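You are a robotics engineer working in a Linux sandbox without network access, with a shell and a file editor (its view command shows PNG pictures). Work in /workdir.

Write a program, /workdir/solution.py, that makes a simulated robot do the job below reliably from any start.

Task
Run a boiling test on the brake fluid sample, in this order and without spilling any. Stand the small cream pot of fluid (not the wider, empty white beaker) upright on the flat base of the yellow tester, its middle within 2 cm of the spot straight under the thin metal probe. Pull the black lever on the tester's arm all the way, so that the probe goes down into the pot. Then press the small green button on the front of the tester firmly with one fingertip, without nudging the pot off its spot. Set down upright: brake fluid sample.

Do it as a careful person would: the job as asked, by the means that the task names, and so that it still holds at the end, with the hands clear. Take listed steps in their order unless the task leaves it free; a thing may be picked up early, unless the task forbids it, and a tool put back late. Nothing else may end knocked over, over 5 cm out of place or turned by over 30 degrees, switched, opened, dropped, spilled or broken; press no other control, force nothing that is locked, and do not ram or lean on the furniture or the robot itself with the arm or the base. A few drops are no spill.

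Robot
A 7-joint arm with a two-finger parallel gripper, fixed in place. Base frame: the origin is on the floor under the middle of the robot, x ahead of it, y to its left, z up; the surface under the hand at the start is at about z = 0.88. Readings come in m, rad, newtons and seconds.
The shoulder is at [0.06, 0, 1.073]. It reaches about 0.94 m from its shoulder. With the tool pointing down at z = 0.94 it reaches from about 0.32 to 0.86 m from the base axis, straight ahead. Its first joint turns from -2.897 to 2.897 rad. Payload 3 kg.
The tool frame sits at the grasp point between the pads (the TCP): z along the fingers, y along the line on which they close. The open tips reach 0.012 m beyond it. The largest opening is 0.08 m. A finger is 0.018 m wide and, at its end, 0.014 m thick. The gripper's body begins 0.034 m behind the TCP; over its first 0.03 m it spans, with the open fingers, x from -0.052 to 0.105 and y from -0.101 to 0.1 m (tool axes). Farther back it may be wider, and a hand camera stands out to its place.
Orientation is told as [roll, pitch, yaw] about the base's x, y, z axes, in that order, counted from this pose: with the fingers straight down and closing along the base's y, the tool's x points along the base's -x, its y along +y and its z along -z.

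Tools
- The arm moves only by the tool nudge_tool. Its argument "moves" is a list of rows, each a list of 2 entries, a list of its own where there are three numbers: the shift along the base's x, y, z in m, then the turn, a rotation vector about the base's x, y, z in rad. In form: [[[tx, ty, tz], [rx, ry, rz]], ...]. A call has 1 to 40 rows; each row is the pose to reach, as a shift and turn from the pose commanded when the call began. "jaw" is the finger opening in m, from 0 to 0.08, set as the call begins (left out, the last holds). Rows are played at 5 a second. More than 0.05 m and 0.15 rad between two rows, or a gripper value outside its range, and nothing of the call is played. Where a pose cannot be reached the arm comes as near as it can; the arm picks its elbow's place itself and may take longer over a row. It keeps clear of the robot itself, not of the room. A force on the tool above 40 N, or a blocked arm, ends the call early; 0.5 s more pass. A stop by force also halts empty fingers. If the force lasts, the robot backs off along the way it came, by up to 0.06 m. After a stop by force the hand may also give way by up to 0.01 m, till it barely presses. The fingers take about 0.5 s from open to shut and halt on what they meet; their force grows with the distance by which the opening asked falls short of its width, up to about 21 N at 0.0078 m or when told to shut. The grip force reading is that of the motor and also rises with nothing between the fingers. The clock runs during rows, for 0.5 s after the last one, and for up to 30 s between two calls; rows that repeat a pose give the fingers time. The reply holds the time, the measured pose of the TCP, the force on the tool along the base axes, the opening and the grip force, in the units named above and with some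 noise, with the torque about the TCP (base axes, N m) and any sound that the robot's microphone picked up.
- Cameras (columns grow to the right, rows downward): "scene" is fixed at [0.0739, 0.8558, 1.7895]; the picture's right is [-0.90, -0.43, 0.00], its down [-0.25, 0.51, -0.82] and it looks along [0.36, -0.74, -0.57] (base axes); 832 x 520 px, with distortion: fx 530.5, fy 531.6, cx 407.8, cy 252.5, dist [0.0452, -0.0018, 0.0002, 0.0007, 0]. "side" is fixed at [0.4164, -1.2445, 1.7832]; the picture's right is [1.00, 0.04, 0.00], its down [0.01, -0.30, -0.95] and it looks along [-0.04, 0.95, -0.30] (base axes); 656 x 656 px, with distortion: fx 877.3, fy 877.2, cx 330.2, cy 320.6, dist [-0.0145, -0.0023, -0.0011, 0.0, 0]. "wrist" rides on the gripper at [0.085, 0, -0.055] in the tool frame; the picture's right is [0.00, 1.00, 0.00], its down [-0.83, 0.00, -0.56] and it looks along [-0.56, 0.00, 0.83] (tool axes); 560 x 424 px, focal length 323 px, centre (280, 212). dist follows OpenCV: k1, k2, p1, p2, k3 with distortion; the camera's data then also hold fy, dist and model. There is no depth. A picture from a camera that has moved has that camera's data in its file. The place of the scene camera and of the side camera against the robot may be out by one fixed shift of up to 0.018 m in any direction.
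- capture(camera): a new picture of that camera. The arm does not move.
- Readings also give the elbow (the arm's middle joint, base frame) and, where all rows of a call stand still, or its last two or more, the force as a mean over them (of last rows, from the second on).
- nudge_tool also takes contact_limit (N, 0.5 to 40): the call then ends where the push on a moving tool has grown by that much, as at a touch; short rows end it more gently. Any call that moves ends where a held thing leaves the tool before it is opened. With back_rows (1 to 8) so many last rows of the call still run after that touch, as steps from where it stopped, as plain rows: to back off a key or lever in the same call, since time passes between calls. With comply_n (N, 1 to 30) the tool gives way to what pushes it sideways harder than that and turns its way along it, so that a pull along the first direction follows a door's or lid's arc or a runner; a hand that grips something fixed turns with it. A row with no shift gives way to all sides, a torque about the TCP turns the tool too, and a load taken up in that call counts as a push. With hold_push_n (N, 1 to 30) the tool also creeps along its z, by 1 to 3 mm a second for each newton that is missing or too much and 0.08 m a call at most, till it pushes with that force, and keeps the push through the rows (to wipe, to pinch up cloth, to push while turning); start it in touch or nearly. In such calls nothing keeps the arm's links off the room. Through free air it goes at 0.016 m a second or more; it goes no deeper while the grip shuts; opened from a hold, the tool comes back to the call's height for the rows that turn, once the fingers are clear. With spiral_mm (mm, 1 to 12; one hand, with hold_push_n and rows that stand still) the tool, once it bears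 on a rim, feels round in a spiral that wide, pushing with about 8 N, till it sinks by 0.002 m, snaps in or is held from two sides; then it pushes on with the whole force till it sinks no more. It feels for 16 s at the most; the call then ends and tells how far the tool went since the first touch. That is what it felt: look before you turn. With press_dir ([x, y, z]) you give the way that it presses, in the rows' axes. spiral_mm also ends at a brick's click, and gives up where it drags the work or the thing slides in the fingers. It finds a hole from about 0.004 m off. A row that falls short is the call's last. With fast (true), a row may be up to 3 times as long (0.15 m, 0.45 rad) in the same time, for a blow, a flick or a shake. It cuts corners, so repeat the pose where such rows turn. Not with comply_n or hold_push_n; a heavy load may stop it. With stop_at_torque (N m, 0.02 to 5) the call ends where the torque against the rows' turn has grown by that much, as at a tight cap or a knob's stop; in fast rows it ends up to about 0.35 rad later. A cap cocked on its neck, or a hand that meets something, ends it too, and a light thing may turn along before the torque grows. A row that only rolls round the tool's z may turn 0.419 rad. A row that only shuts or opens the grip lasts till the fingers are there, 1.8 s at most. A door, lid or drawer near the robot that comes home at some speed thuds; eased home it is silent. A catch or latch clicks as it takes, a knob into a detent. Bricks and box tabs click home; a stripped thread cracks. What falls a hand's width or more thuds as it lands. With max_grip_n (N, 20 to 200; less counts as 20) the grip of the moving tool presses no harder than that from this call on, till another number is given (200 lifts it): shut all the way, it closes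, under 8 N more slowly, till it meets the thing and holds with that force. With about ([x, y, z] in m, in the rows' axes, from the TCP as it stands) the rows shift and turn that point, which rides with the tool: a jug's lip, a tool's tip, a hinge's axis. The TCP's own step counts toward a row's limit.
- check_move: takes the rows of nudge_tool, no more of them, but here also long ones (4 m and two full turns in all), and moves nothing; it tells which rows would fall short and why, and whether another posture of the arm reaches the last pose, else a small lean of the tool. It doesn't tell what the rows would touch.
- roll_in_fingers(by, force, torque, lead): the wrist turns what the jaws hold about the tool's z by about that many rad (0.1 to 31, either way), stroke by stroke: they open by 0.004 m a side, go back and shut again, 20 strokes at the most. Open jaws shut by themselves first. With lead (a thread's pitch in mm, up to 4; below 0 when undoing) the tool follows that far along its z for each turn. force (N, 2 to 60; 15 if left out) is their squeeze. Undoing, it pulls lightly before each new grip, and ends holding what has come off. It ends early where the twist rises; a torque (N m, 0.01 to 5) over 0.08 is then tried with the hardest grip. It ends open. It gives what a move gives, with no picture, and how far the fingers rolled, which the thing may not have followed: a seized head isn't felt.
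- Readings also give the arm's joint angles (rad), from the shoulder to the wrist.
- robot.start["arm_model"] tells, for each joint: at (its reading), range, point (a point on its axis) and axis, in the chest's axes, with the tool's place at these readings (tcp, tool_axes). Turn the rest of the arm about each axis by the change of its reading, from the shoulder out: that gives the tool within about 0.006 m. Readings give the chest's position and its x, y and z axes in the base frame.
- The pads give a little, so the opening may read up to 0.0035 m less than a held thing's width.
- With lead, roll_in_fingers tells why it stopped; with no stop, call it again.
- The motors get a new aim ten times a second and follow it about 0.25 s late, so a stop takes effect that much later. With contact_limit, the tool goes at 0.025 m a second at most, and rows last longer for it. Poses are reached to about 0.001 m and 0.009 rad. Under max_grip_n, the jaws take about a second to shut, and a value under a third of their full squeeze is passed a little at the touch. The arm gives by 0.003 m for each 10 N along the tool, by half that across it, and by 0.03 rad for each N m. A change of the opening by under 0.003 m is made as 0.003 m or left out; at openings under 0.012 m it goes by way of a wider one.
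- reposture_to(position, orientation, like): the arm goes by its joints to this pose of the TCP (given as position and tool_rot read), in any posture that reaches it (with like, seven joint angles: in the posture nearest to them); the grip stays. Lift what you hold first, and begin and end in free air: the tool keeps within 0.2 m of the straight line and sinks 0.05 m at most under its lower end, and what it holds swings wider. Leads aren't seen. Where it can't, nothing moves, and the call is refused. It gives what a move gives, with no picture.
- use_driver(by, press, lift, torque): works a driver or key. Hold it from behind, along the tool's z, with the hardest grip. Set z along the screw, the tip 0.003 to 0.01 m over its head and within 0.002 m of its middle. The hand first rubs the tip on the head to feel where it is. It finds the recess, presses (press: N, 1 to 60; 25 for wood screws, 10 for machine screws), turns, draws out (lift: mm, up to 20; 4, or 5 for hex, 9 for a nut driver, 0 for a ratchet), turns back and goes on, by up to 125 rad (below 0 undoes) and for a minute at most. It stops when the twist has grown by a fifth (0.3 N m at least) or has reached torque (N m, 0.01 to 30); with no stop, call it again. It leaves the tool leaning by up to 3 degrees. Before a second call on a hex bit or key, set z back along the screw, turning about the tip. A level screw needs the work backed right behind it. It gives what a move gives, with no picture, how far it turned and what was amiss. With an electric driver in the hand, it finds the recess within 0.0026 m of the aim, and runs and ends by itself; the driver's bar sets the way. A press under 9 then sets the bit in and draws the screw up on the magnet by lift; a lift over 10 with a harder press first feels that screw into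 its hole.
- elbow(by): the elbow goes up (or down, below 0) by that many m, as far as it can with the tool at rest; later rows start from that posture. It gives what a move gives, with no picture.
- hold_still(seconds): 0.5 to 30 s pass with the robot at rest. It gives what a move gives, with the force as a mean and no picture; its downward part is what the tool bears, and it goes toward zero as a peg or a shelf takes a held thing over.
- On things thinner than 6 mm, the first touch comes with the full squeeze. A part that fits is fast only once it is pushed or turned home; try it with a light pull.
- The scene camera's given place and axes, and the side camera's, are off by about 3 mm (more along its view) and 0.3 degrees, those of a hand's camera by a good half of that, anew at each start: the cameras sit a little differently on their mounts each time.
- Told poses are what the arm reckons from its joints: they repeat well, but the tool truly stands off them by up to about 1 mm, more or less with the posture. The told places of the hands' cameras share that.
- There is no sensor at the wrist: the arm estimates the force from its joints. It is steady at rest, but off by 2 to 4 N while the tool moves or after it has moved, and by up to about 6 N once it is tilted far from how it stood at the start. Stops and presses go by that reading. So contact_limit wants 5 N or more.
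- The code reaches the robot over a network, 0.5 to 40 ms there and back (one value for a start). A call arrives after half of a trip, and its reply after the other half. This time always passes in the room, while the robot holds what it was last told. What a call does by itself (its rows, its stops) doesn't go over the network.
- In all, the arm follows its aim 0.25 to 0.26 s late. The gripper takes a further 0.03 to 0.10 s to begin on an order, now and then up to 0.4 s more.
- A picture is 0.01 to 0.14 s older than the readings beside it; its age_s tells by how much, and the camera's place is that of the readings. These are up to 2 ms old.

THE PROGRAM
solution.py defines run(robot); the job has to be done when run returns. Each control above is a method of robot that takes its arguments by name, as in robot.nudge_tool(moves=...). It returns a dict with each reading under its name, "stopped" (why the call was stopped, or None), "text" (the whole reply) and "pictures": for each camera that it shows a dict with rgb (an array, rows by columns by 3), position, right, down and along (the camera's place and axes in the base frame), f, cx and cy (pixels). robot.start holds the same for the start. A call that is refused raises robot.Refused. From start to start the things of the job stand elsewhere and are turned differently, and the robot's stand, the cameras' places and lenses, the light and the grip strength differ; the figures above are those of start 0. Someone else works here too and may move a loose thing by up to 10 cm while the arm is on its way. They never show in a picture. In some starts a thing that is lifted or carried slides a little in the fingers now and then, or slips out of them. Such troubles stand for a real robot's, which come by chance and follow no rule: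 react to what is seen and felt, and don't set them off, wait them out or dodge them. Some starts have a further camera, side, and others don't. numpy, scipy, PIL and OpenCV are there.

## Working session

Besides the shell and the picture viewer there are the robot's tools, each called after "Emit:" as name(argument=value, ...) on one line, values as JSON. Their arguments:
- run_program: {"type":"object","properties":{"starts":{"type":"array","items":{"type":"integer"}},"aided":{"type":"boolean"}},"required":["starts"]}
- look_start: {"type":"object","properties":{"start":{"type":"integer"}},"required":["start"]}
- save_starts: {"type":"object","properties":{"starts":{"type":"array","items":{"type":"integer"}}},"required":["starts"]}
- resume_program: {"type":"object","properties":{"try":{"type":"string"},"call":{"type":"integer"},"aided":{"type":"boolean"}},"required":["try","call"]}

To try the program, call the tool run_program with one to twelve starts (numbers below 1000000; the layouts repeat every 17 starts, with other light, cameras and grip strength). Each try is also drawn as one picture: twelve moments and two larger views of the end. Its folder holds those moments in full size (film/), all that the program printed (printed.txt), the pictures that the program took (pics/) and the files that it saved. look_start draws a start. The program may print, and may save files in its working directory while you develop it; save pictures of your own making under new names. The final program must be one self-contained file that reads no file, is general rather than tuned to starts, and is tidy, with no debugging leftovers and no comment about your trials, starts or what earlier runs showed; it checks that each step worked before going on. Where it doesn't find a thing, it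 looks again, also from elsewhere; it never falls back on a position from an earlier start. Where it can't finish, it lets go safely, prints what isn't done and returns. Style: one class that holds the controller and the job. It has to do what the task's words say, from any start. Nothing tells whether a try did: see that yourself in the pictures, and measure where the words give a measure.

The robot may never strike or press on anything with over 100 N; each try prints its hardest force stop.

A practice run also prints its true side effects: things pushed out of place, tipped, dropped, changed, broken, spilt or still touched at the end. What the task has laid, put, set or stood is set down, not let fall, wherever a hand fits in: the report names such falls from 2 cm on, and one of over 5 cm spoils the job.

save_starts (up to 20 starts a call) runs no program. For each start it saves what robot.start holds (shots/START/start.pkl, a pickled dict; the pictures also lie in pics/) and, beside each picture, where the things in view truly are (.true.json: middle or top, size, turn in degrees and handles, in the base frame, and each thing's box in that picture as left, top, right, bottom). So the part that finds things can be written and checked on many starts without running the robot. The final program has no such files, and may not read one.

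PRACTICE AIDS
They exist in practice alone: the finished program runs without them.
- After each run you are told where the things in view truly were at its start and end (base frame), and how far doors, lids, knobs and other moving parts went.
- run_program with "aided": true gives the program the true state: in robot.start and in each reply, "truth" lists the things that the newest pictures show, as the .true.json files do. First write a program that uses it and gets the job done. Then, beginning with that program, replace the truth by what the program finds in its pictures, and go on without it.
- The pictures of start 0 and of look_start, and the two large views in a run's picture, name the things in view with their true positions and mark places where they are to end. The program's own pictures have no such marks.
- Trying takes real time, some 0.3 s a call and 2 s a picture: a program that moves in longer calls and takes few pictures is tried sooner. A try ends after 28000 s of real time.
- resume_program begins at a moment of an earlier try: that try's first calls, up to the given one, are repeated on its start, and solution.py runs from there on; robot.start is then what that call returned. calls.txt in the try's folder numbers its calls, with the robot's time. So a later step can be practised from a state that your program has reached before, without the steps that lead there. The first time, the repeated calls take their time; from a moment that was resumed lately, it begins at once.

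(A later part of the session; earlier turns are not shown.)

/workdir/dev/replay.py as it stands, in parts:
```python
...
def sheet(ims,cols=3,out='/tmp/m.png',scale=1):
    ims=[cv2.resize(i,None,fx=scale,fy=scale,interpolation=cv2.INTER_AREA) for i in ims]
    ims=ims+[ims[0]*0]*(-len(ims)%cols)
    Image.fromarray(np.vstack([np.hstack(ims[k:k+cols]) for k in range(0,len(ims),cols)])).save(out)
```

Emit:
run_program(starts=[1700,1701,1702,1703,1704,1705,1706,1707,1708,1709,1710,1711], aided=false)

```text
start 1700: the program ran to its end; ended at 111 s after 67 calls; force stops 0; side effects: none; picture: runs/018_start1700/film.png
truly, at the start (base frame, m): brake fluid sample pot middle [0.37, 0.343, 0.908], turned 70.0 degrees; brake fluid tester seat top [0.58, 0.35, 0.97], turned -90.0 degrees; brake fluid tester probe lever middle [0.591, 0.298, 1.288], turned to 0.0 degrees (shut 0.0, open 75.0); brake fluid tester start button middle [0.45, 0.265, 0.935], slid to -0.0 (shut 0.0, open 0.004); brake fluid tester probe middle [0.58, 0.35, 1.197], slid to 0.0 (shut 0.0, open 0.122)
truly, at the end (base frame, m): brake fluid sample pot middle [0.581, 0.351, 0.997], turned 70.0 degrees; brake fluid tester seat top [0.58, 0.35, 0.97], turned -90.0 degrees; brake fluid tester probe lever middle [0.557, 0.298, 1.217], turned to 74.5 degrees (shut 0.0, open 75.0); brake fluid tester start button middle [0.45, 0.265, 0.935], slid to -0.0 (shut 0.0, open 0.004); brake fluid tester probe middle [0.58, 0.35, 1.076], slid to 0.1212 (shut 0.0, open 0.122)
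truly, parts that move: brake fluid tester probe lever turns from 0 (shut) to 75 (open) degrees: 0 at the start, 0 to 74.5 on the way, 74.5 at the end; brake fluid tester start button slides from 0 (shut) to 4 (open) mm: -0 at the start, -0 to 4 on the way, -0 at the end; brake fluid tester probe slides from 0 (shut) to 122 (open) mm: 0 at the start, 0 to 121.2 on the way, 121.2 at the end
Done: the pot stands under the lowered probe and the test has run.

start 1701: the program ran to its end; ended at 114 s after 66 calls; force stops 0; side effects: none; picture: runs/018_start1701/film.png
truly, at the start (base frame, m): brake fluid sample pot middle [0.666, -0.452, 0.908], turned -58.0 degrees; brake fluid tester seat top [0.45, -0.63, 0.97], turned 180.0 degrees; brake fluid tester probe lever middle [0.398, -0.641, 1.288], turned to 0.0 degrees (shut 0.0, open 75.0); brake fluid tester start button middle [0.365, -0.5, 0.935], slid to -0.0 (shut 0.0, open 0.004)
truly, at the end (base frame, m): brake fluid sample pot middle [0.451, -0.632, 0.997], turned -60.0 degrees; brake fluid tester seat top [0.45, -0.63, 0.97], turned 180.0 degrees; brake fluid tester probe lever middle [0.398, -0.607, 1.217], turned to 74.5 degrees (shut 0.0, open 75.0); brake fluid tester start button middle [0.365, -0.5, 0.935], slid to -0.0 (shut 0.0, open 0.004); brake fluid tester probe middle [0.45, -0.63, 1.076], slid to 0.1213 (shut 0.0, open 0.122)
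truly, parts that move: brake fluid tester probe lever turns from 0 (shut) to 75 (open) degrees: 0 at the start, 0 to 74.5 on the way, 74.5 at the end; brake fluid tester start button slides from 0 (shut) to 4 (open) mm: -0 at the start, -0 to 4 on the way, -0 at the end; brake fluid tester probe slides from 0 (shut) to 122 (open) mm: 0 at the start, 0 to 121.3 on the way, 121.3 at the end
Done: the pot stands under the lowered probe and the test has run.

start 1702: the program ran to its end; ended at 112 s after 67 calls; force stops 0; side effects: none; picture: runs/018_start1702/film.png
truly, at the start (base frame, m): brake fluid sample pot middle [0.439, 0.454, 0.908], turned -11.0 degrees; brake fluid tester seat top [0.63, 0.45, 0.97], turned -90.0 degrees; brake fluid tester probe lever middle [0.641, 0.398, 1.288], turned to 0.0 degrees (shut 0.0, open 75.0); brake fluid tester start button middle [0.5, 0.365, 0.935], slid to -0.0 (shut 0.0, open 0.004)
truly, at the end (base frame, m): brake fluid sample pot middle [0.631, 0.451, 0.997], turned -15.0 degrees; brake fluid tester seat top [0.63, 0.45, 0.97], turned -90.0 degrees; brake fluid tester probe lever middle [0.607, 0.398, 1.217], turned to 74.5 degrees (shut 0.0, open 75.0); brake fluid tester start button middle [0.5, 0.365, 0.935], slid to -0.0 (shut 0.0, open 0.004); brake fluid tester probe middle [0.63, 0.45, 1.076], slid to 0.1213 (shut 0.0, open 0.122)
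truly, parts that move: brake fluid tester probe lever turns from 0 (shut) to 75 (open) degrees: 0 at the start, 0 to 74.6 on the way, 74.5 at the end; brake fluid tester start button slides from 0 (shut) to 4 (open) mm: -0 at the start, -0 to 4 on the way, -0 at the end; brake fluid tester probe slides from 0 (shut) to 122 (open) mm: 0 at the start, 0 to 121.3 on the way, 121.3 at the end
Done: the pot stands under the lowered probe and the test has run.

start 1703: the program ran to its end; ended at 114 s after 68 calls; force stops 0; side effects: none; picture: runs/018_start1703/film.png
truly, at the start (base frame, m): brake fluid sample pot middle [0.38, 0.517, 0.908], turned 27.0 degrees; brake fluid tester seat top [0.63, 0.35, 0.97], turned -90.0 degrees; brake fluid tester probe lever middle [0.641, 0.298, 1.288], turned to 0.0 degrees (shut 0.0, open 75.0); brake fluid tester start button middle [0.5, 0.265, 0.935], slid to -0.0 (shut 0.0, open 0.004)
truly, at the end (base frame, m): brake fluid sample pot middle [0.63, 0.35, 0.997], turned 26.0 degrees; brake fluid tester seat top [0.63, 0.35, 0.97], turned -90.0 degrees; brake fluid tester probe lever middle [0.607, 0.298, 1.217], turned to 74.5 degrees (shut 0.0, open 75.0); brake fluid tester start button middle [0.5, 0.265, 0.935], slid to -0.0 (shut 0.0, open 0.004); brake fluid tester probe middle [0.63, 0.35, 1.076], slid to 0.1213 (shut 0.0, open 0.122)
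truly, parts that move: brake fluid tester probe lever turns from 0 (shut) to 75 (open) degrees: 0 at the start, 0 to 74.6 on the way, 74.5 at the end; brake fluid tester start button slides from 0 (shut) to 4 (open) mm: -0 at the start, -0 to 4 on the way, -0 at the end; brake fluid tester probe slides from 0 (shut) to 122 (open) mm: 0 at the start, 0 to 121.3 on the way, 121.3 at the end
Done: the pot stands under the lowered probe and the test has run.

start 1704: the program ran to its end; ended at 113 s after 67 calls; force stops 0; side effects: none; picture: runs/018_start1704/film.png
truly, at the start (base frame, m): brake fluid sample pot middle [0.479, 0.528, 0.908], turned 76.0 degrees; brake fluid tester seat top [0.63, 0.35, 0.97], turned -90.0 degrees; brake fluid tester probe lever middle [0.641, 0.298, 1.288], turned to 0.0 degrees (shut 0.0, open 75.0); brake fluid tester start button middle [0.5, 0.265, 0.935], slid to -0.0 (shut 0.0, open 0.004)
truly, at the end (base frame, m): brake fluid sample pot middle [0.631, 0.352, 0.997], turned 79.0 degrees; brake fluid tester seat top [0.63, 0.35, 0.97], turned -90.0 degrees; brake fluid tester probe lever middle [0.607, 0.298, 1.217], turned to 74.5 degrees (shut 0.0, open 75.0); brake fluid tester start button middle [0.5, 0.265, 0.935], slid to -0.0 (shut 0.0, open 0.004); brake fluid tester probe middle [0.63, 0.35, 1.076], slid to 0.1213 (shut 0.0, open 0.122)
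truly, parts that move: brake fluid tester probe lever turns from 0 (shut) to 75 (open) degrees: 0 at the start, 0 to 74.5 on the way, 74.5 at the end; brake fluid tester start button slides from 0 (shut) to 4 (open) mm: -0 at the start, -0 to 4 on the way, -0 at the end; brake fluid tester probe slides from 0 (shut) to 122 (open) mm: 0 at the start, 0 to 121.3 on the way, 121.3 at the end
Done: the pot stands under the lowered probe and the test has run.

start 1705: the program ran to its end; ended at 110 s after 66 calls; force stops 0; side effects: none; picture: runs/018_start1705/film.png
truly, at the start (base frame, m): brake fluid sample pot middle [0.56, 0.007, 0.908], turned 8.0 degrees; brake fluid tester seat top [0.728, -0.163, 0.97], turned -135.0 degrees; brake fluid tester probe lever middle [0.699, -0.207, 1.288], turned to 0.0 degrees (shut 0.0, open 75.0); brake fluid tester start button middle [0.576, -0.131, 0.935], slid to -0.0 (shut 0.0, open 0.004)
truly, at the end (base frame, m): brake fluid sample pot middle [0.73, -0.164, 0.997], turned 10.0 degrees; brake fluid tester seat top [0.728, -0.163, 0.97], turned -135.0 degrees; brake fluid tester probe lever middle [0.675, -0.183, 1.217], turned to 74.5 degrees (shut 0.0, open 75.0); brake fluid tester start button middle [0.576, -0.131, 0.935], slid to -0.0 (shut 0.0, open 0.004); brake fluid tester probe middle [0.728, -0.163, 1.076], slid to 0.1213 (shut 0.0, open 0.122); sample beaker middle [0.716, 0.122, 0.91], turned -45.0 degrees
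truly, parts that move: brake fluid tester probe lever turns from 0 (shut) to 75 (open) degrees: 0 at the start, 0 to 74.5 on the way, 74.5 at the end; brake fluid tester start button slides from 0 (shut) to 4 (open) mm: -0 at the start, -0 to 4 on the way, -0 at the end; brake fluid tester probe slides from 0 (shut) to 122 (open) mm: 0 at the start, 0 to 121.3 on the way, 121.3 at the end
Done: the pot stands under the lowered probe and the test has run.

start 1706: the program ran to its end; ended at 125 s after 77 calls; force stops 0; side effects: none; picture: runs/018_start1706/film.png
truly, at the start (base frame, m): brake fluid sample pot middle [0.406, 0.606, 0.908], turned 117.0 degrees; brake fluid tester seat top [0.58, 0.4, 0.97], turned -90.0 degrees; brake fluid tester probe lever middle [0.591, 0.348, 1.288], turned to 0.0 degrees (shut 0.0, open 75.0); brake fluid tester start button middle [0.45, 0.315, 0.935], slid to -0.0 (shut 0.0, open 0.004)
truly, at the end (base frame, m): brake fluid sample pot middle [0.581, 0.4, 0.997], turned 115.0 degrees; brake fluid tester seat top [0.58, 0.4, 0.97], turned -90.0 degrees; brake fluid tester probe lever middle [0.557, 0.348, 1.217], turned to 74.5 degrees (shut 0.0, open 75.0); brake fluid tester start button middle [0.45, 0.315, 0.935], slid to -0.0 (shut 0.0, open 0.004); brake fluid tester probe middle [0.58, 0.4, 1.076], slid to 0.1213 (shut 0.0, open 0.122); sample beaker middle [0.37, 0.838, 0.91], turned 0.0 degrees
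truly, parts that move: brake fluid tester probe lever turns from 0 (shut) to 75 (open) degrees: 0 at the start, 0 to 74.5 on the way, 74.5 at the end; brake fluid tester start button slides from 0 (shut) to 4 (open) mm: -0 at the start, -0 to 4 on the way, -0 at the end; brake fluid tester probe slides from 0 (shut) to 122 (open) mm: 0 at the start, 0 to 121.3 on the way, 121.3 at the end
Done: the pot stands under the lowered probe and the test has run.

start 1707: the program ran to its end; ended at 110 s after 68 calls; force stops 0; side effects: none; picture: runs/018_start1707/film.png
truly, at the start (base frame, m): brake fluid sample pot middle [0.373, -0.477, 0.908], turned 68.0 degrees; brake fluid tester seat top [0.35, -0.63, 0.97], turned 180.0 degrees; brake fluid tester probe lever middle [0.298, -0.641, 1.288], turned to 0.0 degrees (shut 0.0, open 75.0); brake fluid tester start button middle [0.265, -0.5, 0.935], slid to -0.0 (shut 0.0, open 0.004)
truly, at the end (base frame, m): brake fluid sample pot middle [0.351, -0.63, 0.997], turned 68.0 degrees; brake fluid tester seat top [0.35, -0.63, 0.97], turned 180.0 degrees; brake fluid tester probe lever middle [0.298, -0.607, 1.217], turned to 74.5 degrees (shut 0.0, open 75.0); brake fluid tester start button middle [0.265, -0.5, 0.935], slid to -0.0 (shut 0.0, open 0.004); brake fluid tester probe middle [0.35, -0.63, 1.076], slid to 0.1213 (shut 0.0, open 0.122)
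truly, parts that move: brake fluid tester probe lever turns from 0 (shut) to 75 (open) degrees: 0 at the start, 0 to 74.5 on the way, 74.5 at the end; brake fluid tester start button slides from 0 (shut) to 4 (open) mm: -0 at the start, -0 to 4 on the way, -0 at the end; brake fluid tester probe slides from 0 (shut) to 122 (open) mm: 0 at the start, 0 to 121.3 on the way, 121.3 at the end
Done: the pot stands under the lowered probe and the test has run.

start 1708: the program ran to its end; ended at 130 s after 78 calls; force stops 0; side effects: none; picture: runs/018_start1708/film.png
truly, at the start (base frame, m): brake fluid sample pot middle [0.477, 0.552, 0.908], turned 152.0 degrees; brake fluid tester seat top [0.73, 0.35, 0.97], turned -90.0 degrees; brake fluid tester probe lever middle [0.741, 0.298, 1.288], turned to 0.0 degrees (shut 0.0, open 75.0); brake fluid tester start button middle [0.6, 0.265, 0.935], slid to -0.0 (shut 0.0, open 0.004)
truly, at the end (base frame, m): brake fluid sample pot middle [0.731, 0.349, 0.997], turned 152.0 degrees; brake fluid tester seat top [0.73, 0.35, 0.97], turned -90.0 degrees; brake fluid tester probe lever middle [0.707, 0.298, 1.217], turned to 74.5 degrees (shut 0.0, open 75.0); brake fluid tester start button middle [0.6, 0.265, 0.935], slid to -0.0 (shut 0.0, open 0.004); brake fluid tester probe middle [0.73, 0.35, 1.076], slid to 0.1213 (shut 0.0, open 0.122); sample beaker middle [0.52, 0.793, 0.91], turned 0.0 degrees
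truly, parts that move: brake fluid tester probe lever turns from 0 (shut) to 75 (open) degrees: 0 at the start, 0 to 74.6 on the way, 74.5 at the end; brake fluid tester start button slides from 0 (shut) to 4 (open) mm: -0 at the start, -0 to 4 on the way, -0 at the end; brake fluid tester probe slides from 0 (shut) to 122 (open) mm: 0 at the start, 0 to 121.3 on the way, 121.3 at the end
Done: the pot stands under the lowered probe and the test has run.

start 1709: the program ran to its end; ended at 111 s after 66 calls; force stops 0; side effects: none; picture: runs/018_start1709/film.png
truly, at the start (base frame, m): brake fluid sample pot middle [0.475, 0.403, 0.908], turned 137.0 degrees; brake fluid tester seat top [0.63, 0.45, 0.97], turned -90.0 degrees; brake fluid tester probe lever middle [0.641, 0.398, 1.288], turned to 0.0 degrees (shut 0.0, open 75.0); brake fluid tester start button middle [0.5, 0.365, 0.935], slid to -0.0 (shut 0.0, open 0.004)
truly, at the end (base frame, m): brake fluid sample pot middle [0.63, 0.45, 0.997], turned 145.0 degrees; brake fluid tester seat top [0.63, 0.45, 0.97], turned -90.0 degrees; brake fluid tester probe lever middle [0.607, 0.398, 1.217], turned to 74.5 degrees (shut 0.0, open 75.0); brake fluid tester start button middle [0.5, 0.365, 0.935], slid to -0.0 (shut 0.0, open 0.004); brake fluid tester probe middle [0.63, 0.45, 1.076], slid to 0.1213 (shut 0.0, open 0.122)
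truly, parts that move: brake fluid tester probe lever turns from 0 (shut) to 75 (open) degrees: 0 at the start, 0 to 74.6 on the way, 74.5 at the end; brake fluid tester start button slides from 0 (shut) to 4 (open) mm: -0 at the start, -0 to 4 on the way, -0 at the end; brake fluid tester probe slides from 0 (shut) to 122 (open) mm: 0 at the start, 0 to 121.3 on the way, 121.3 at the end
Done: the pot stands under the lowered probe and the test has run.

start 1710: the program ran to its end; ended at 138 s after 85 calls; force stops 0; side effects: none; picture: runs/018_start1710/film.png
truly, at the start (base frame, m): brake fluid sample pot middle [0.392, 0.524, 0.908], turned -128.0 degrees; brake fluid tester seat top [0.58, 0.4, 0.97], turned -90.0 degrees; brake fluid tester probe lever middle [0.591, 0.348, 1.288], turned to 0.0 degrees (shut 0.0, open 75.0); brake fluid tester start button middle [0.45, 0.315, 0.935], slid to -0.0 (shut 0.0, open 0.004)
truly, at the end (base frame, m): brake fluid sample pot middle [0.58, 0.4, 0.997], turned -82.0 degrees; brake fluid tester seat top [0.58, 0.4, 0.97], turned -90.0 degrees; brake fluid tester probe lever middle [0.557, 0.348, 1.217], turned to 74.5 degrees (shut 0.0, open 75.0); brake fluid tester start button middle [0.45, 0.315, 0.935], slid to -0.0 (shut 0.0, open 0.004); brake fluid tester probe middle [0.58, 0.4, 1.076], slid to 0.1213 (shut 0.0, open 0.122)
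truly, parts that move: brake fluid tester probe lever turns from 0 (shut) to 75 (open) degrees: 0 at the start, 0 to 74.6 on the way, 74.5 at the end; brake fluid tester start button slides from 0 (shut) to 4 (open) mm: -0 at the start, -0 to 4 on the way, -0 at the end; brake fluid tester probe slides from 0 (shut) to 122 (open) mm: 0 at the start, 0 to 121.3 on the way, 121.3 at the end
Done: the pot stands under the lowered probe and the test has run.

start 1711: the program ran to its end; ended at 127 s after 76 calls; force stops 0; side effects: none; picture: runs/018_start1711/film.png
truly, at the start (base frame, m): brake fluid sample pot middle [0.327, 0.628, 0.908], turned -97.0 degrees; brake fluid tester seat top [0.58, 0.4, 0.97], turned -90.0 degrees; brake fluid tester probe lever middle [0.591, 0.348, 1.288], turned to 0.0 degrees (shut 0.0, open 75.0); brake fluid tester start button middle [0.45, 0.315, 0.935], slid to -0.0 (shut 0.0, open 0.004)
truly, at the end (base frame, m): brake fluid sample pot middle [0.58, 0.4, 0.997], turned -97.0 degrees; brake fluid tester seat top [0.58, 0.4, 0.97], turned -90.0 degrees; brake fluid tester probe lever middle [0.557, 0.348, 1.217], turned to 74.5 degrees (shut 0.0, open 75.0); brake fluid tester start button middle [0.45, 0.315, 0.935], slid to -0.0 (shut 0.0, open 0.004); brake fluid tester probe middle [0.58, 0.4, 1.076], slid to 0.1212 (shut 0.0, open 0.122); sample beaker middle [0.37, 0.827, 0.91], turned 0.0 degrees
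truly, parts that move: brake fluid tester probe lever turns from 0 (shut) to 75 (open) degrees: 0 at the start, 0 to 74.5 on the way, 74.5 at the end; brake fluid tester start button slides from 0 (shut) to 4 (open) mm: -0 at the start, -0 to 4 on the way, -0 at the end; brake fluid tester probe slides from 0 (shut) to 122 (open) mm: 0 at the start, 0 to 121.2 on the way, 121.2 at the end
Done: the pot stands under the lowered probe and the test has run.
```

Emit:
run_program(starts=[1712,1713,1714,1715,1716,340004,340007,340009,340010,340012,340014,340001], aided=false)

```text
start 1712: the program ran to its end; ended at 112 s after 68 calls; force stops 0; side effects: none; picture: runs/019_start1712/film.png
truly, at the start (base frame, m): brake fluid sample pot middle [0.534, 0.35, 0.908], turned -75.0 degrees; brake fluid tester seat top [0.5, 0.58, 0.97], turned 0.0 degrees; brake fluid tester probe lever middle [0.552, 0.591, 1.288], turned to 0.0 degrees (shut 0.0, open 75.0); brake fluid tester start button middle [0.585, 0.45, 0.935], slid to -0.0 (shut 0.0, open 0.004)
truly, at the end (base frame, m): brake fluid sample pot middle [0.498, 0.581, 0.997], turned -75.0 degrees; brake fluid tester seat top [0.5, 0.58, 0.97], turned 0.0 degrees; brake fluid tester probe lever middle [0.552, 0.557, 1.217], turned to 74.5 degrees (shut 0.0, open 75.0); brake fluid tester start button middle [0.585, 0.45, 0.935], slid to -0.0 (shut 0.0, open 0.004); brake fluid tester probe middle [0.5, 0.58, 1.076], slid to 0.1213 (shut 0.0, open 0.122)
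truly, parts that move: brake fluid tester probe lever turns from 0 (shut) to 75 (open) degrees: 0 at the start, 0 to 74.5 on the way, 74.5 at the end; brake fluid tester start button slides from 0 (shut) to 4 (open) mm: -0 at the start, -0 to 4 on the way, -0 at the end; brake fluid tester probe slides from 0 (shut) to 122 (open) mm: 0 at the start, 0 to 121.3 on the way, 121.3 at the end
Done: the pot stands under the lowered probe and the test has run.

start 1713: the program ran to its end; ended at 131 s after 77 calls; force stops 0; side effects: none; picture: runs/019_start1713/film.png
truly, at the start (base frame, m): brake fluid sample pot middle [0.348, 0.656, 0.908], turned -79.0 degrees; brake fluid tester seat top [0.58, 0.4, 0.97], turned -90.0 degrees; brake fluid tester probe lever middle [0.591, 0.348, 1.288], turned to 0.0 degrees (shut 0.0, open 75.0); brake fluid tester start button middle [0.45, 0.315, 0.935], slid to -0.0 (shut 0.0, open 0.004)
truly, at the end (base frame, m): brake fluid sample pot middle [0.583, 0.4, 0.997], turned -79.0 degrees; brake fluid tester seat top [0.58, 0.4, 0.97], turned -90.0 degrees; brake fluid tester probe lever middle [0.557, 0.348, 1.217], turned to 74.5 degrees (shut 0.0, open 75.0); brake fluid tester start button middle [0.45, 0.315, 0.935], slid to -0.0 (shut 0.0, open 0.004); brake fluid tester probe middle [0.58, 0.4, 1.076], slid to 0.1213 (shut 0.0, open 0.122); sample beaker middle [0.37, 0.85, 0.91], turned 0.0 degrees
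truly, parts that move: brake fluid tester probe lever turns from 0 (shut) to 75 (open) degrees: 0 at the start, 0 to 74.5 on the way, 74.5 at the end; brake fluid tester start button slides from 0 (shut) to 4 (open) mm: -0 at the start, -0 to 4 on the way, -0 at the end; brake fluid tester probe slides from 0 (shut) to 122 (open) mm: 0 at the start, 0 to 121.3 on the way, 121.3 at the end
Done: the pot stands under the lowered probe and the test has run.

start 1714: the program ran to its end; ended at 136 s after 85 calls; force stops 0; side effects: none; picture: runs/019_start1714/film.png
truly, at the start (base frame, m): brake fluid sample pot middle [0.379, 0.616, 0.908], turned -175.0 degrees; brake fluid tester seat top [0.53, 0.55, 0.97], turned -90.0 degrees; brake fluid tester probe lever middle [0.541, 0.498, 1.288], turned to 0.0 degrees (shut 0.0, open 75.0); brake fluid tester start button middle [0.4, 0.465, 0.935], slid to -0.0 (shut 0.0, open 0.004)
truly, at the end (base frame, m): brake fluid sample pot middle [0.53, 0.548, 0.997], turned -174.0 degrees; brake fluid tester seat top [0.53, 0.55, 0.97], turned -90.0 degrees; brake fluid tester probe lever middle [0.507, 0.498, 1.217], turned to 74.5 degrees (shut 0.0, open 75.0); brake fluid tester start button middle [0.4, 0.465, 0.935], slid to -0.0 (shut 0.0, open 0.004); brake fluid tester probe middle [0.53, 0.55, 1.076], slid to 0.1213 (shut 0.0, open 0.122); sample beaker middle [0.32, 0.735, 0.91], turned 0.0 degrees
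truly, parts that move: brake fluid tester probe lever turns from 0 (shut) to 75 (open) degrees: 0 at the start, 0 to 74.5 on the way, 74.5 at the end; brake fluid tester start button slides from 0 (shut) to 4 (open) mm: -0 at the start, -0 to 4 on the way, -0 at the end; brake fluid tester probe slides from 0 (shut) to 122 (open) mm: 0 at the start, 0 to 121.3 on the way, 121.3 at the end
Done: the pot stands under the lowered probe and the test has run.

start 1715: the program ran to its end; ended at 115 s after 67 calls; force stops 0; side effects: none; picture: runs/019_start1715/film.png
truly, at the start (base frame, m): brake fluid sample pot middle [0.366, 0.53, 0.908], turned 54.0 degrees; brake fluid tester seat top [0.58, 0.35, 0.97], turned -90.0 degrees; brake fluid tester probe lever middle [0.591, 0.298, 1.288], turned to 0.0 degrees (shut 0.0, open 75.0); brake fluid tester start button middle [0.45, 0.265, 0.935], slid to -0.0 (shut 0.0, open 0.004)
truly, at the end (base frame, m): brake fluid sample pot middle [0.583, 0.348, 0.997], turned 46.0 degrees; brake fluid tester seat top [0.58, 0.35, 0.97], turned -90.0 degrees; brake fluid tester probe lever middle [0.557, 0.298, 1.217], turned to 74.5 degrees (shut 0.0, open 75.0); brake fluid tester start button middle [0.45, 0.265, 0.935], slid to -0.0 (shut 0.0, open 0.004); brake fluid tester probe middle [0.58, 0.35, 1.076], slid to 0.1212 (shut 0.0, open 0.122)
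truly, parts that move: brake fluid tester probe lever turns from 0 (shut) to 75 (open) degrees: 0 at the start, 0 to 74.6 on the way, 74.5 at the end; brake fluid tester start button slides from 0 (shut) to 4 (open) mm: -0 at the start, -0 to 4 on the way, -0 at the end; brake fluid tester probe slides from 0 (shut) to 122 (open) mm: 0 at the start, 0 to 121.3 on the way, 121.2 at the end
Done: the pot stands under the lowered probe and the test has run.

start 1716: the program ran to its end; ended at 138 s after 79 calls; force stops 0; side effects: none; picture: runs/019_start1716/film.png
truly, at the start (base frame, m): brake fluid sample pot middle [0.273, 0.599, 0.908], turned -117.0 degrees; brake fluid tester seat top [0.53, 0.55, 0.97], turned -90.0 degrees; brake fluid tester probe lever middle [0.541, 0.498, 1.288], turned to 0.0 degrees (shut 0.0, open 75.0); brake fluid tester start button middle [0.4, 0.465, 0.935], slid to -0.0 (shut 0.0, open 0.004)
truly, at the end (base frame, m): brake fluid sample pot middle [0.531, 0.551, 0.997], turned -114.0 degrees; brake fluid tester seat top [0.53, 0.55, 0.97], turned -90.0 degrees; brake fluid tester probe lever middle [0.507, 0.498, 1.217], turned to 74.5 degrees (shut 0.0, open 75.0); brake fluid tester start button middle [0.4, 0.465, 0.935], slid to -0.0 (shut 0.0, open 0.004); brake fluid tester probe middle [0.53, 0.55, 1.076], slid to 0.1213 (shut 0.0, open 0.122)
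truly, parts that move: brake fluid tester probe lever turns from 0 (shut) to 75 (open) degrees: 0 at the start, 0 to 74.5 on the way, 74.5 at the end; brake fluid tester start button slides from 0 (shut) to 4 (open) mm: -0 at the start, -0 to 4 on the way, -0 at the end; brake fluid tester probe slides from 0 (shut) to 122 (open) mm: 0 at the start, 0 to 121.3 on the way, 121.3 at the end
Done: the pot stands under the lowered probe and the test has run.

start 340004: the program ran to its end; ended at 112 s after 67 calls; force stops 0; side effects: none; picture: runs/019_start340004/film.png
truly, at the start (base frame, m): brake fluid sample pot middle [0.479, 0.528, 0.908], turned 76.0 degrees; brake fluid tester seat top [0.63, 0.35, 0.97], turned -90.0 degrees; brake fluid tester probe lever middle [0.641, 0.298, 1.288], turned to 0.0 degrees (shut 0.0, open 75.0); brake fluid tester start button middle [0.5, 0.265, 0.935], slid to -0.0 (shut 0.0, open 0.004)
truly, at the end (base frame, m): brake fluid sample pot middle [0.631, 0.351, 0.997], turned 83.0 degrees; brake fluid tester seat top [0.63, 0.35, 0.97], turned -90.0 degrees; brake fluid tester probe lever middle [0.607, 0.298, 1.217], turned to 74.5 degrees (shut 0.0, open 75.0); brake fluid tester start button middle [0.5, 0.265, 0.935], slid to -0.0 (shut 0.0, open 0.004); brake fluid tester probe middle [0.63, 0.35, 1.076], slid to 0.1213 (shut 0.0, open 0.122)
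truly, parts that move: brake fluid tester probe lever turns from 0 (shut) to 75 (open) degrees: 0 at the start, 0 to 74.6 on the way, 74.5 at the end; brake fluid tester start button slides from 0 (shut) to 4 (open) mm: -0 at the start, -0 to 4 on the way, -0 at the end; brake fluid tester probe slides from 0 (shut) to 122 (open) mm: 0 at the start, 0 to 121.3 on the way, 121.3 at the end
Done: the pot stands under the lowered probe and the test has run.

start 340007: the program ran to its end; ended at 197 s after 115 calls; force stops 0; side effects: none; picture: runs/019_start340007/film.png
truly, at the start (base frame, m): brake fluid sample pot middle [0.373, -0.477, 0.908], turned 69.0 degrees; brake fluid tester seat top [0.35, -0.63, 0.97], turned -180.0 degrees; brake fluid tester probe lever middle [0.298, -0.641, 1.288], turned to 0.0 degrees (shut 0.0, open 75.0); brake fluid tester start button middle [0.265, -0.5, 0.935], slid to -0.0 (shut 0.0, open 0.004)
truly, at the end (base frame, m): brake fluid sample pot middle [0.349, -0.631, 0.997], turned 68.0 degrees; brake fluid tester seat top [0.35, -0.63, 0.97], turned -180.0 degrees; brake fluid tester probe lever middle [0.298, -0.607, 1.217], turned to 74.5 degrees (shut 0.0, open 75.0); brake fluid tester start button middle [0.265, -0.5, 0.935], slid to -0.0 (shut 0.0, open 0.004); brake fluid tester probe middle [0.35, -0.63, 1.076], slid to 0.1212 (shut 0.0, open 0.122)
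truly, parts that move: brake fluid tester probe lever turns from 0 (shut) to 75 (open) degrees: 0 at the start, 0 to 74.5 on the way, 74.5 at the end; brake fluid tester start button slides from 0 (shut) to 4 (open) mm: -0 at the start, -0 to 4 on the way, -0 at the end; brake fluid tester probe slides from 0 (shut) to 122 (open) mm: 0 at the start, 0 to 121.2 on the way, 121.2 at the end
Done: the pot stands under the lowered probe and the test has run.

start 340009: the program ran to its end; ended at 114 s after 66 calls; force stops 0; side effects: none; picture: runs/019_start340009/film.png
truly, at the start (base frame, m): brake fluid sample pot middle [0.475, 0.403, 0.908], turned 137.0 degrees; brake fluid tester seat top [0.63, 0.45, 0.97], turned -90.0 degrees; brake fluid tester probe lever middle [0.641, 0.398, 1.288], turned to 0.0 degrees (shut 0.0, open 75.0); brake fluid tester start button middle [0.5, 0.365, 0.935], slid to -0.0 (shut 0.0, open 0.004)
truly, at the end (base frame, m): brake fluid sample pot middle [0.631, 0.451, 0.997], turned 145.0 degrees; brake fluid tester seat top [0.63, 0.45, 0.97], turned -90.0 degrees; brake fluid tester probe lever middle [0.607, 0.398, 1.217], turned to 74.5 degrees (shut 0.0, open 75.0); brake fluid tester start button middle [0.5, 0.365, 0.935], slid to -0.0 (shut 0.0, open 0.004); brake fluid tester probe middle [0.63, 0.45, 1.076], slid to 0.1213 (shut 0.0, open 0.122)
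truly, parts that move: brake fluid tester probe lever turns from 0 (shut) to 75 (open) degrees: 0 at the start, 0 to 74.6 on the way, 74.5 at the end; brake fluid tester start button slides from 0 (shut) to 4 (open) mm: -0 at the start, -0 to 4 on the way, -0 at the end; brake fluid tester probe slides from 0 (shut) to 122 (open) mm: 0 at the start, 0 to 121.3 on the way, 121.3 at the end
Done: the pot stands under the lowered probe and the test has run.

start 340010: the program ran to its end; ended at 135 s after 83 calls; force stops 0; side effects: none; picture: runs/019_start340010/film.png
truly, at the start (base frame, m): brake fluid sample pot middle [0.392, 0.524, 0.908], turned -128.0 degrees; brake fluid tester seat top [0.58, 0.4, 0.97], turned -90.0 degrees; brake fluid tester probe lever middle [0.591, 0.348, 1.288], turned to 0.0 degrees (shut 0.0, open 75.0); brake fluid tester start button middle [0.45, 0.315, 0.935], slid to -0.0 (shut 0.0, open 0.004)
truly, at the end (base frame, m): brake fluid sample pot middle [0.579, 0.399, 0.997], turned -82.0 degrees; brake fluid tester seat top [0.58, 0.4, 0.97], turned -90.0 degrees; brake fluid tester probe lever middle [0.557, 0.348, 1.217], turned to 74.5 degrees (shut 0.0, open 75.0); brake fluid tester start button middle [0.45, 0.315, 0.935], slid to -0.0 (shut 0.0, open 0.004); brake fluid tester probe middle [0.58, 0.4, 1.076], slid to 0.1212 (shut 0.0, open 0.122)
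truly, parts that move: brake fluid tester probe lever turns from 0 (shut) to 75 (open) degrees: 0 at the start, 0 to 74.5 on the way, 74.5 at the end; brake fluid tester start button slides from 0 (shut) to 4 (open) mm: -0 at the start, -0 to 4 on the way, -0 at the end; brake fluid tester probe slides from 0 (shut) to 122 (open) mm: 0 at the start, 0 to 121.2 on the way, 121.2 at the end
Done: the pot stands under the lowered probe and the test has run.

start 340012: the program ran to its end; ended at 113 s after 70 calls; force stops 0; side effects: none; picture: runs/019_start340012/film.png
truly, at the start (base frame, m): brake fluid sample pot middle [0.534, 0.35, 0.908], turned -75.0 degrees; brake fluid tester seat top [0.5, 0.58, 0.97], turned 0.0 degrees; brake fluid tester probe lever middle [0.552, 0.591, 1.288], turned to 0.0 degrees (shut 0.0, open 75.0); brake fluid tester start button middle [0.585, 0.45, 0.935], slid to -0.0 (shut 0.0, open 0.004)
truly, at the end (base frame, m): brake fluid sample pot middle [0.499, 0.578, 0.997], turned -73.0 degrees; brake fluid tester seat top [0.5, 0.58, 0.97], turned 0.0 degrees; brake fluid tester probe lever middle [0.552, 0.557, 1.217], turned to 74.5 degrees (shut 0.0, open 75.0); brake fluid tester start button middle [0.585, 0.45, 0.935], slid to -0.0 (shut 0.0, open 0.004); brake fluid tester probe middle [0.5, 0.58, 1.076], slid to 0.1213 (shut 0.0, open 0.122)
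truly, parts that move: brake fluid tester probe lever turns from 0 (shut) to 75 (open) degrees: 0 at the start, 0 to 74.6 on the way, 74.5 at the end; brake fluid tester start button slides from 0 (shut) to 4 (open) mm: -0 at the start, -0 to 4 on the way, -0 at the end; brake fluid tester probe slides from 0 (shut) to 122 (open) mm: 0 at the start, 0 to 121.3 on the way, 121.3 at the end
Done: the pot stands under the lowered probe and the test has run.

start 340014: the program ran to its end; ended at 140 s after 84 calls; force stops 0; side effects: none; picture: runs/019_start340014/film.png
truly, at the start (base frame, m): brake fluid sample pot middle [0.379, 0.616, 0.908], turned -175.0 degrees; brake fluid tester seat top [0.53, 0.55, 0.97], turned -90.0 degrees; brake fluid tester probe lever middle [0.541, 0.498, 1.288], turned to 0.0 degrees (shut 0.0, open 75.0); brake fluid tester start button middle [0.4, 0.465, 0.935], slid to -0.0 (shut 0.0, open 0.004)
truly, at the end (base frame, m): brake fluid sample pot middle [0.531, 0.549, 0.997], turned -174.0 degrees; brake fluid tester seat top [0.53, 0.55, 0.97], turned -90.0 degrees; brake fluid tester probe lever middle [0.507, 0.498, 1.217], turned to 74.5 degrees (shut 0.0, open 75.0); brake fluid tester start button middle [0.4, 0.465, 0.935], slid to -0.0 (shut 0.0, open 0.004); brake fluid tester probe middle [0.53, 0.55, 1.076], slid to 0.1213 (shut 0.0, open 0.122); sample beaker middle [0.32, 0.735, 0.91], turned 0.0 degrees
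truly, parts that move: brake fluid tester probe lever turns from 0 (shut) to 75 (open) degrees: 0 at the start, 0 to 74.6 on the way, 74.5 at the end; brake fluid tester start button slides from 0 (shut) to 4 (open) mm: -0 at the start, -0 to 4 on the way, -0 at the end; brake fluid tester probe slides from 0 (shut) to 122 (open) mm: 0 at the start, 0 to 121.3 on the way, 121.3 at the end
Done: the pot stands under the lowered probe and the test has run.

start 340001: the program ran to its end; ended at 114 s after 68 calls; force stops 0; side effects: none; picture: runs/019_start340001/film.png
truly, at the start (base frame, m): brake fluid sample pot middle [0.666, -0.452, 0.908], turned -58.0 degrees; brake fluid tester seat top [0.45, -0.63, 0.97], turned -180.0 degrees; brake fluid tester probe lever middle [0.398, -0.641, 1.288], turned to 0.0 degrees (shut 0.0, open 75.0); brake fluid tester start button middle [0.365, -0.5, 0.935], slid to -0.0 (shut 0.0, open 0.004)
truly, at the end (base frame, m): brake fluid sample pot middle [0.45, -0.63, 0.997], turned -59.0 degrees; brake fluid tester seat top [0.45, -0.63, 0.97], turned -180.0 degrees; brake fluid tester probe lever middle [0.398, -0.607, 1.217], turned to 74.5 degrees (shut 0.0, open 75.0); brake fluid tester start button middle [0.365, -0.5, 0.935], slid to -0.0 (shut 0.0, open 0.004); brake fluid tester probe middle [0.45, -0.63, 1.076], slid to 0.1213 (shut 0.0, open 0.122)
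truly, parts that move: brake fluid tester probe lever turns from 0 (shut) to 75 (open) degrees: 0 at the start, 0 to 74.6 on the way, 74.5 at the end; brake fluid tester start button slides from 0 (shut) to 4 (open) mm: -0 at the start, -0 to 4 on the way, -0 at the end; brake fluid tester probe slides from 0 (shut) to 122 (open) mm: 0 at the start, 0 to 121.3 on the way, 121.3 at the end
Done: the pot stands under the lowered probe and the test has run.
```

```bash
cd /workdir && ls runs/018_start1710; sed -n 14,40p runs/018_start1710/calls.txt | cut -c1-160
```

```text
calls.txt
film
film.png
pics
printed.txt
solution.py
14 20.0 s capture
15 26.0 s nudge_tool
16 26.1 s capture
17 28.3 s nudge_tool
18 30.8 s nudge_tool
19 30.8 s capture
20 35.4 s nudge_tool
21 35.5 s capture
22 37.5 s nudge_tool
23 37.5 s capture
24 42.0 s nudge_tool
25 43.4 s nudge_tool
26 44.9 s nudge_tool
27 46.8 s nudge_tool
28 46.8 s capture
29 47.5 s check_move
30 50.2 s nudge_tool
31 50.2 s capture
32 54.5 s nudge_tool
33 54.5 s capture
34 56.8 s nudge_tool
35 57.7 s nudge_tool
36 57.7 s capture
37 60.3 s nudge_tool
38 60.3 s capture
39 62.3 s nudge_tool
40 62.3 s capture
```

```bash
cd /workdir && for d in 019_start340007 014_start58 019_start1716; do echo $d; awk '{printf "%s:%s:%s ",$1,$2,substr($4,1,3)}' runs/$d/calls.txt; echo; done; python - <<'E'
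import sys; sys.path.insert(0,'dev')
from replay import *
fs=sorted(glob.glob('runs/019_start340007/pics/*wrist.png'),key=lambda f:int(f.split('/')[-1].split('_')[0]))
ims=[]
for f in fs[4:34]:
    im=np.array(Image.open(f).convert('RGB')); cv2.putText(im,f.split('/')[-1][:3],(8,40),0,1.3,(0,255,255),3); ims.append(im)
sheet(ims,6,scale=0.5); print(len(fs))
E
```

```text
019_start340007
1:4.8:nud 2:4.8:cap 3:5.4:che 4:11.1:nud 5:11.2:cap 6:11.2:che 7:13.3:nud 8:13.4:cap 9:13.5:che 10:16.4:nud 11:16.5:cap 12:20.4:che 13:23.5:nud 14:23.6:cap 15:29.2:nud 16:29.2:cap 17:31.1:nud 18:33.0:nud 19:33.0:che 20:36.2:nud 21:36.2:cap 22:39.9:che 23:43.0:nud 24:43.1:cap 25:48.9:nud 26:48.9:cap 27:51.0:nud 28:52.8:nud 29:52.8:che 30:56.0:nud 31:56.0:cap 32:59.4:che 33:62.5:nud 34:62.5:cap 35:68.3:nud 36:68.3:cap 37:70.3:nud 38:72.0:nud 39:72.1:che 40:75.2:nud 41:75.2:cap 42:79.2:che 43:82.4:nud 44:82.4:cap 45:88.1:nud 46:88.1:cap 47:90.2:nud 48:92.7:nud 49:92.7:cap 50:95.7:nud 51:95.8:cap 52:97.8:nud 53:97.8:cap 54:102.5:nud 55:103.9:nud 56:105.4:nud 57:107.3:nud 58:107.4:cap 59:107.9:che 60:110.3:nud 61:110.3:cap 62:114.7:nud 63:114.8:cap 64:117.1:nud 65:118.0:nud 66:118.0:cap 67:120.4:nud 68:120.5:cap 69:122.4:nud 70:122.5:cap 71:126.7:nud 72:128.0:nud 73:129.6:nud 74:131.5:nud 75:131.5:cap 76:132.4:che 77:138.5:nud 78:138.5:cap 79:138.8:cap 80:139.8:nud 81:143.3:nud 82:145.1:nud 83:151.4:nud 84:152.1:nud 85:152.9:nud 86:153.7:nud 87:154.4:nud 88:155.2:nud 89:156.1:nud 90:156.8:nud 91:157.5:nud 92:158.7:nud 93:160.2:nud 94:160.2:cap 95:160.6:che 96:164.5:nud 97:164.5:cap 98:166.5:che 99:170.6:nud 100:172.1:nud 101:173.1:nud 102:174.0:nud 103:174.7:nud 104:175.6:nud 105:176.8:nud 106:178.3:nud 107:180.0:nud 108:180.1:che 109:182.0:nud 110:182.0:cap 111:194.6:hol 112:194.6:cap 113:194.7:che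 114:197.2:nud 115:197.2:cap 
014_start58
1:4.2:nud 2:4.2:cap 3:4.7:che 4:10.4:nud 5:10.4:cap 6:10.4:che 7:12.5:nud 8:12.5:cap 9:12.7:che 10:15.6:nud 11:15.6:cap 12:19.4:che 13:22.6:nud 14:22.6:cap 15:28.7:nud 16:28.7:cap 17:30.8:nud 18:33.3:nud 19:33.3:cap 20:36.4:nud 21:36.4:cap 22:38.6:nud 23:38.6:cap 24:43.2:nud 25:44.7:nud 26:46.2:nud 27:48.1:nud 28:48.1:cap 29:48.7:che 30:51.0:nud 31:51.1:cap 32:55.7:nud 33:55.8:cap 34:58.1:nud 35:59.2:nud 36:59.3:cap 37:62.2:nud 38:62.2:cap 39:64.2:nud 40:64.2:cap 41:68.6:nud 42:70.0:nud 43:71.5:nud 44:73.4:nud 45:73.4:cap 46:74.2:che 47:80.3:nud 48:80.3:cap 49:80.7:cap 50:81.8:nud 51:85.3:nud 52:87.4:nud 53:93.7:nud 54:94.4:nud 55:95.2:nud 56:95.9:nud 57:96.7:nud 58:97.4:nud 59:98.1:nud 60:98.8:nud 61:99.6:nud 62:100.7:nud 63:102.2:nud 64:102.2:cap 65:102.6:che 66:106.6:nud 67:106.6:cap 68:109.2:che 69:113.1:nud 70:114.6:nud 71:115.5:nud 72:116.4:nud 73:117.2:nud 74:117.9:nud 75:119.0:nud 76:120.5:nud 77:122.2:nud 78:122.2:che 79:124.2:nud 80:124.2:cap 81:136.7:hol 82:136.7:cap 83:136.7:che 84:139.3:nud 85:139.3:cap 
019_start1716
1:4.2:nud 2:4.2:cap 3:4.5:che 4:9.9:nud 5:9.9:cap 6:9.9:che 7:12.1:nud 8:12.1:cap 9:12.3:che 10:15.2:nud 11:15.2:cap 12:18.9:che 13:21.8:nud 14:21.8:cap 15:27.6:nud 16:27.7:cap 17:29.9:nud 18:31.2:nud 19:32.5:nud 20:34.2:nud 21:37.5:nud 22:37.6:che 23:40.4:nud 24:40.4:cap 25:43.7:che 26:46.6:nud 27:46.6:cap 28:52.2:nud 29:52.3:cap 30:54.5:nud 31:57.0:nud 32:57.0:cap 33:62.2:nud 34:62.2:cap 35:64.3:nud 36:64.4:cap 37:68.7:nud 38:70.2:nud 39:71.7:nud 40:73.8:nud 41:73.8:cap 42:74.7:che 43:80.9:nud 44:80.9:cap 45:81.3:cap 46:82.3:nud 47:85.9:nud 48:87.6:nud 49:93.9:nud 50:94.7:nud 51:95.4:nud 52:96.1:nud 53:96.8:nud 54:97.6:nud 55:98.4:nud 56:99.1:nud 57:99.8:nud 58:101.0:nud 59:102.5:nud 60:102.5:cap 61:103.0:che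 62:106.9:nud 63:106.9:cap 64:108.9:che 65:113.1:nud 66:114.6:nud 67:115.5:nud 68:116.5:nud 69:117.6:nud 70:118.9:nud 71:120.7:nud 72:120.7:che 73:122.6:nud 74:122.6:cap 75:135.2:hol 76:135.2:cap 77:135.3:che 78:137.8:nud 79:137.8:cap 
33
```

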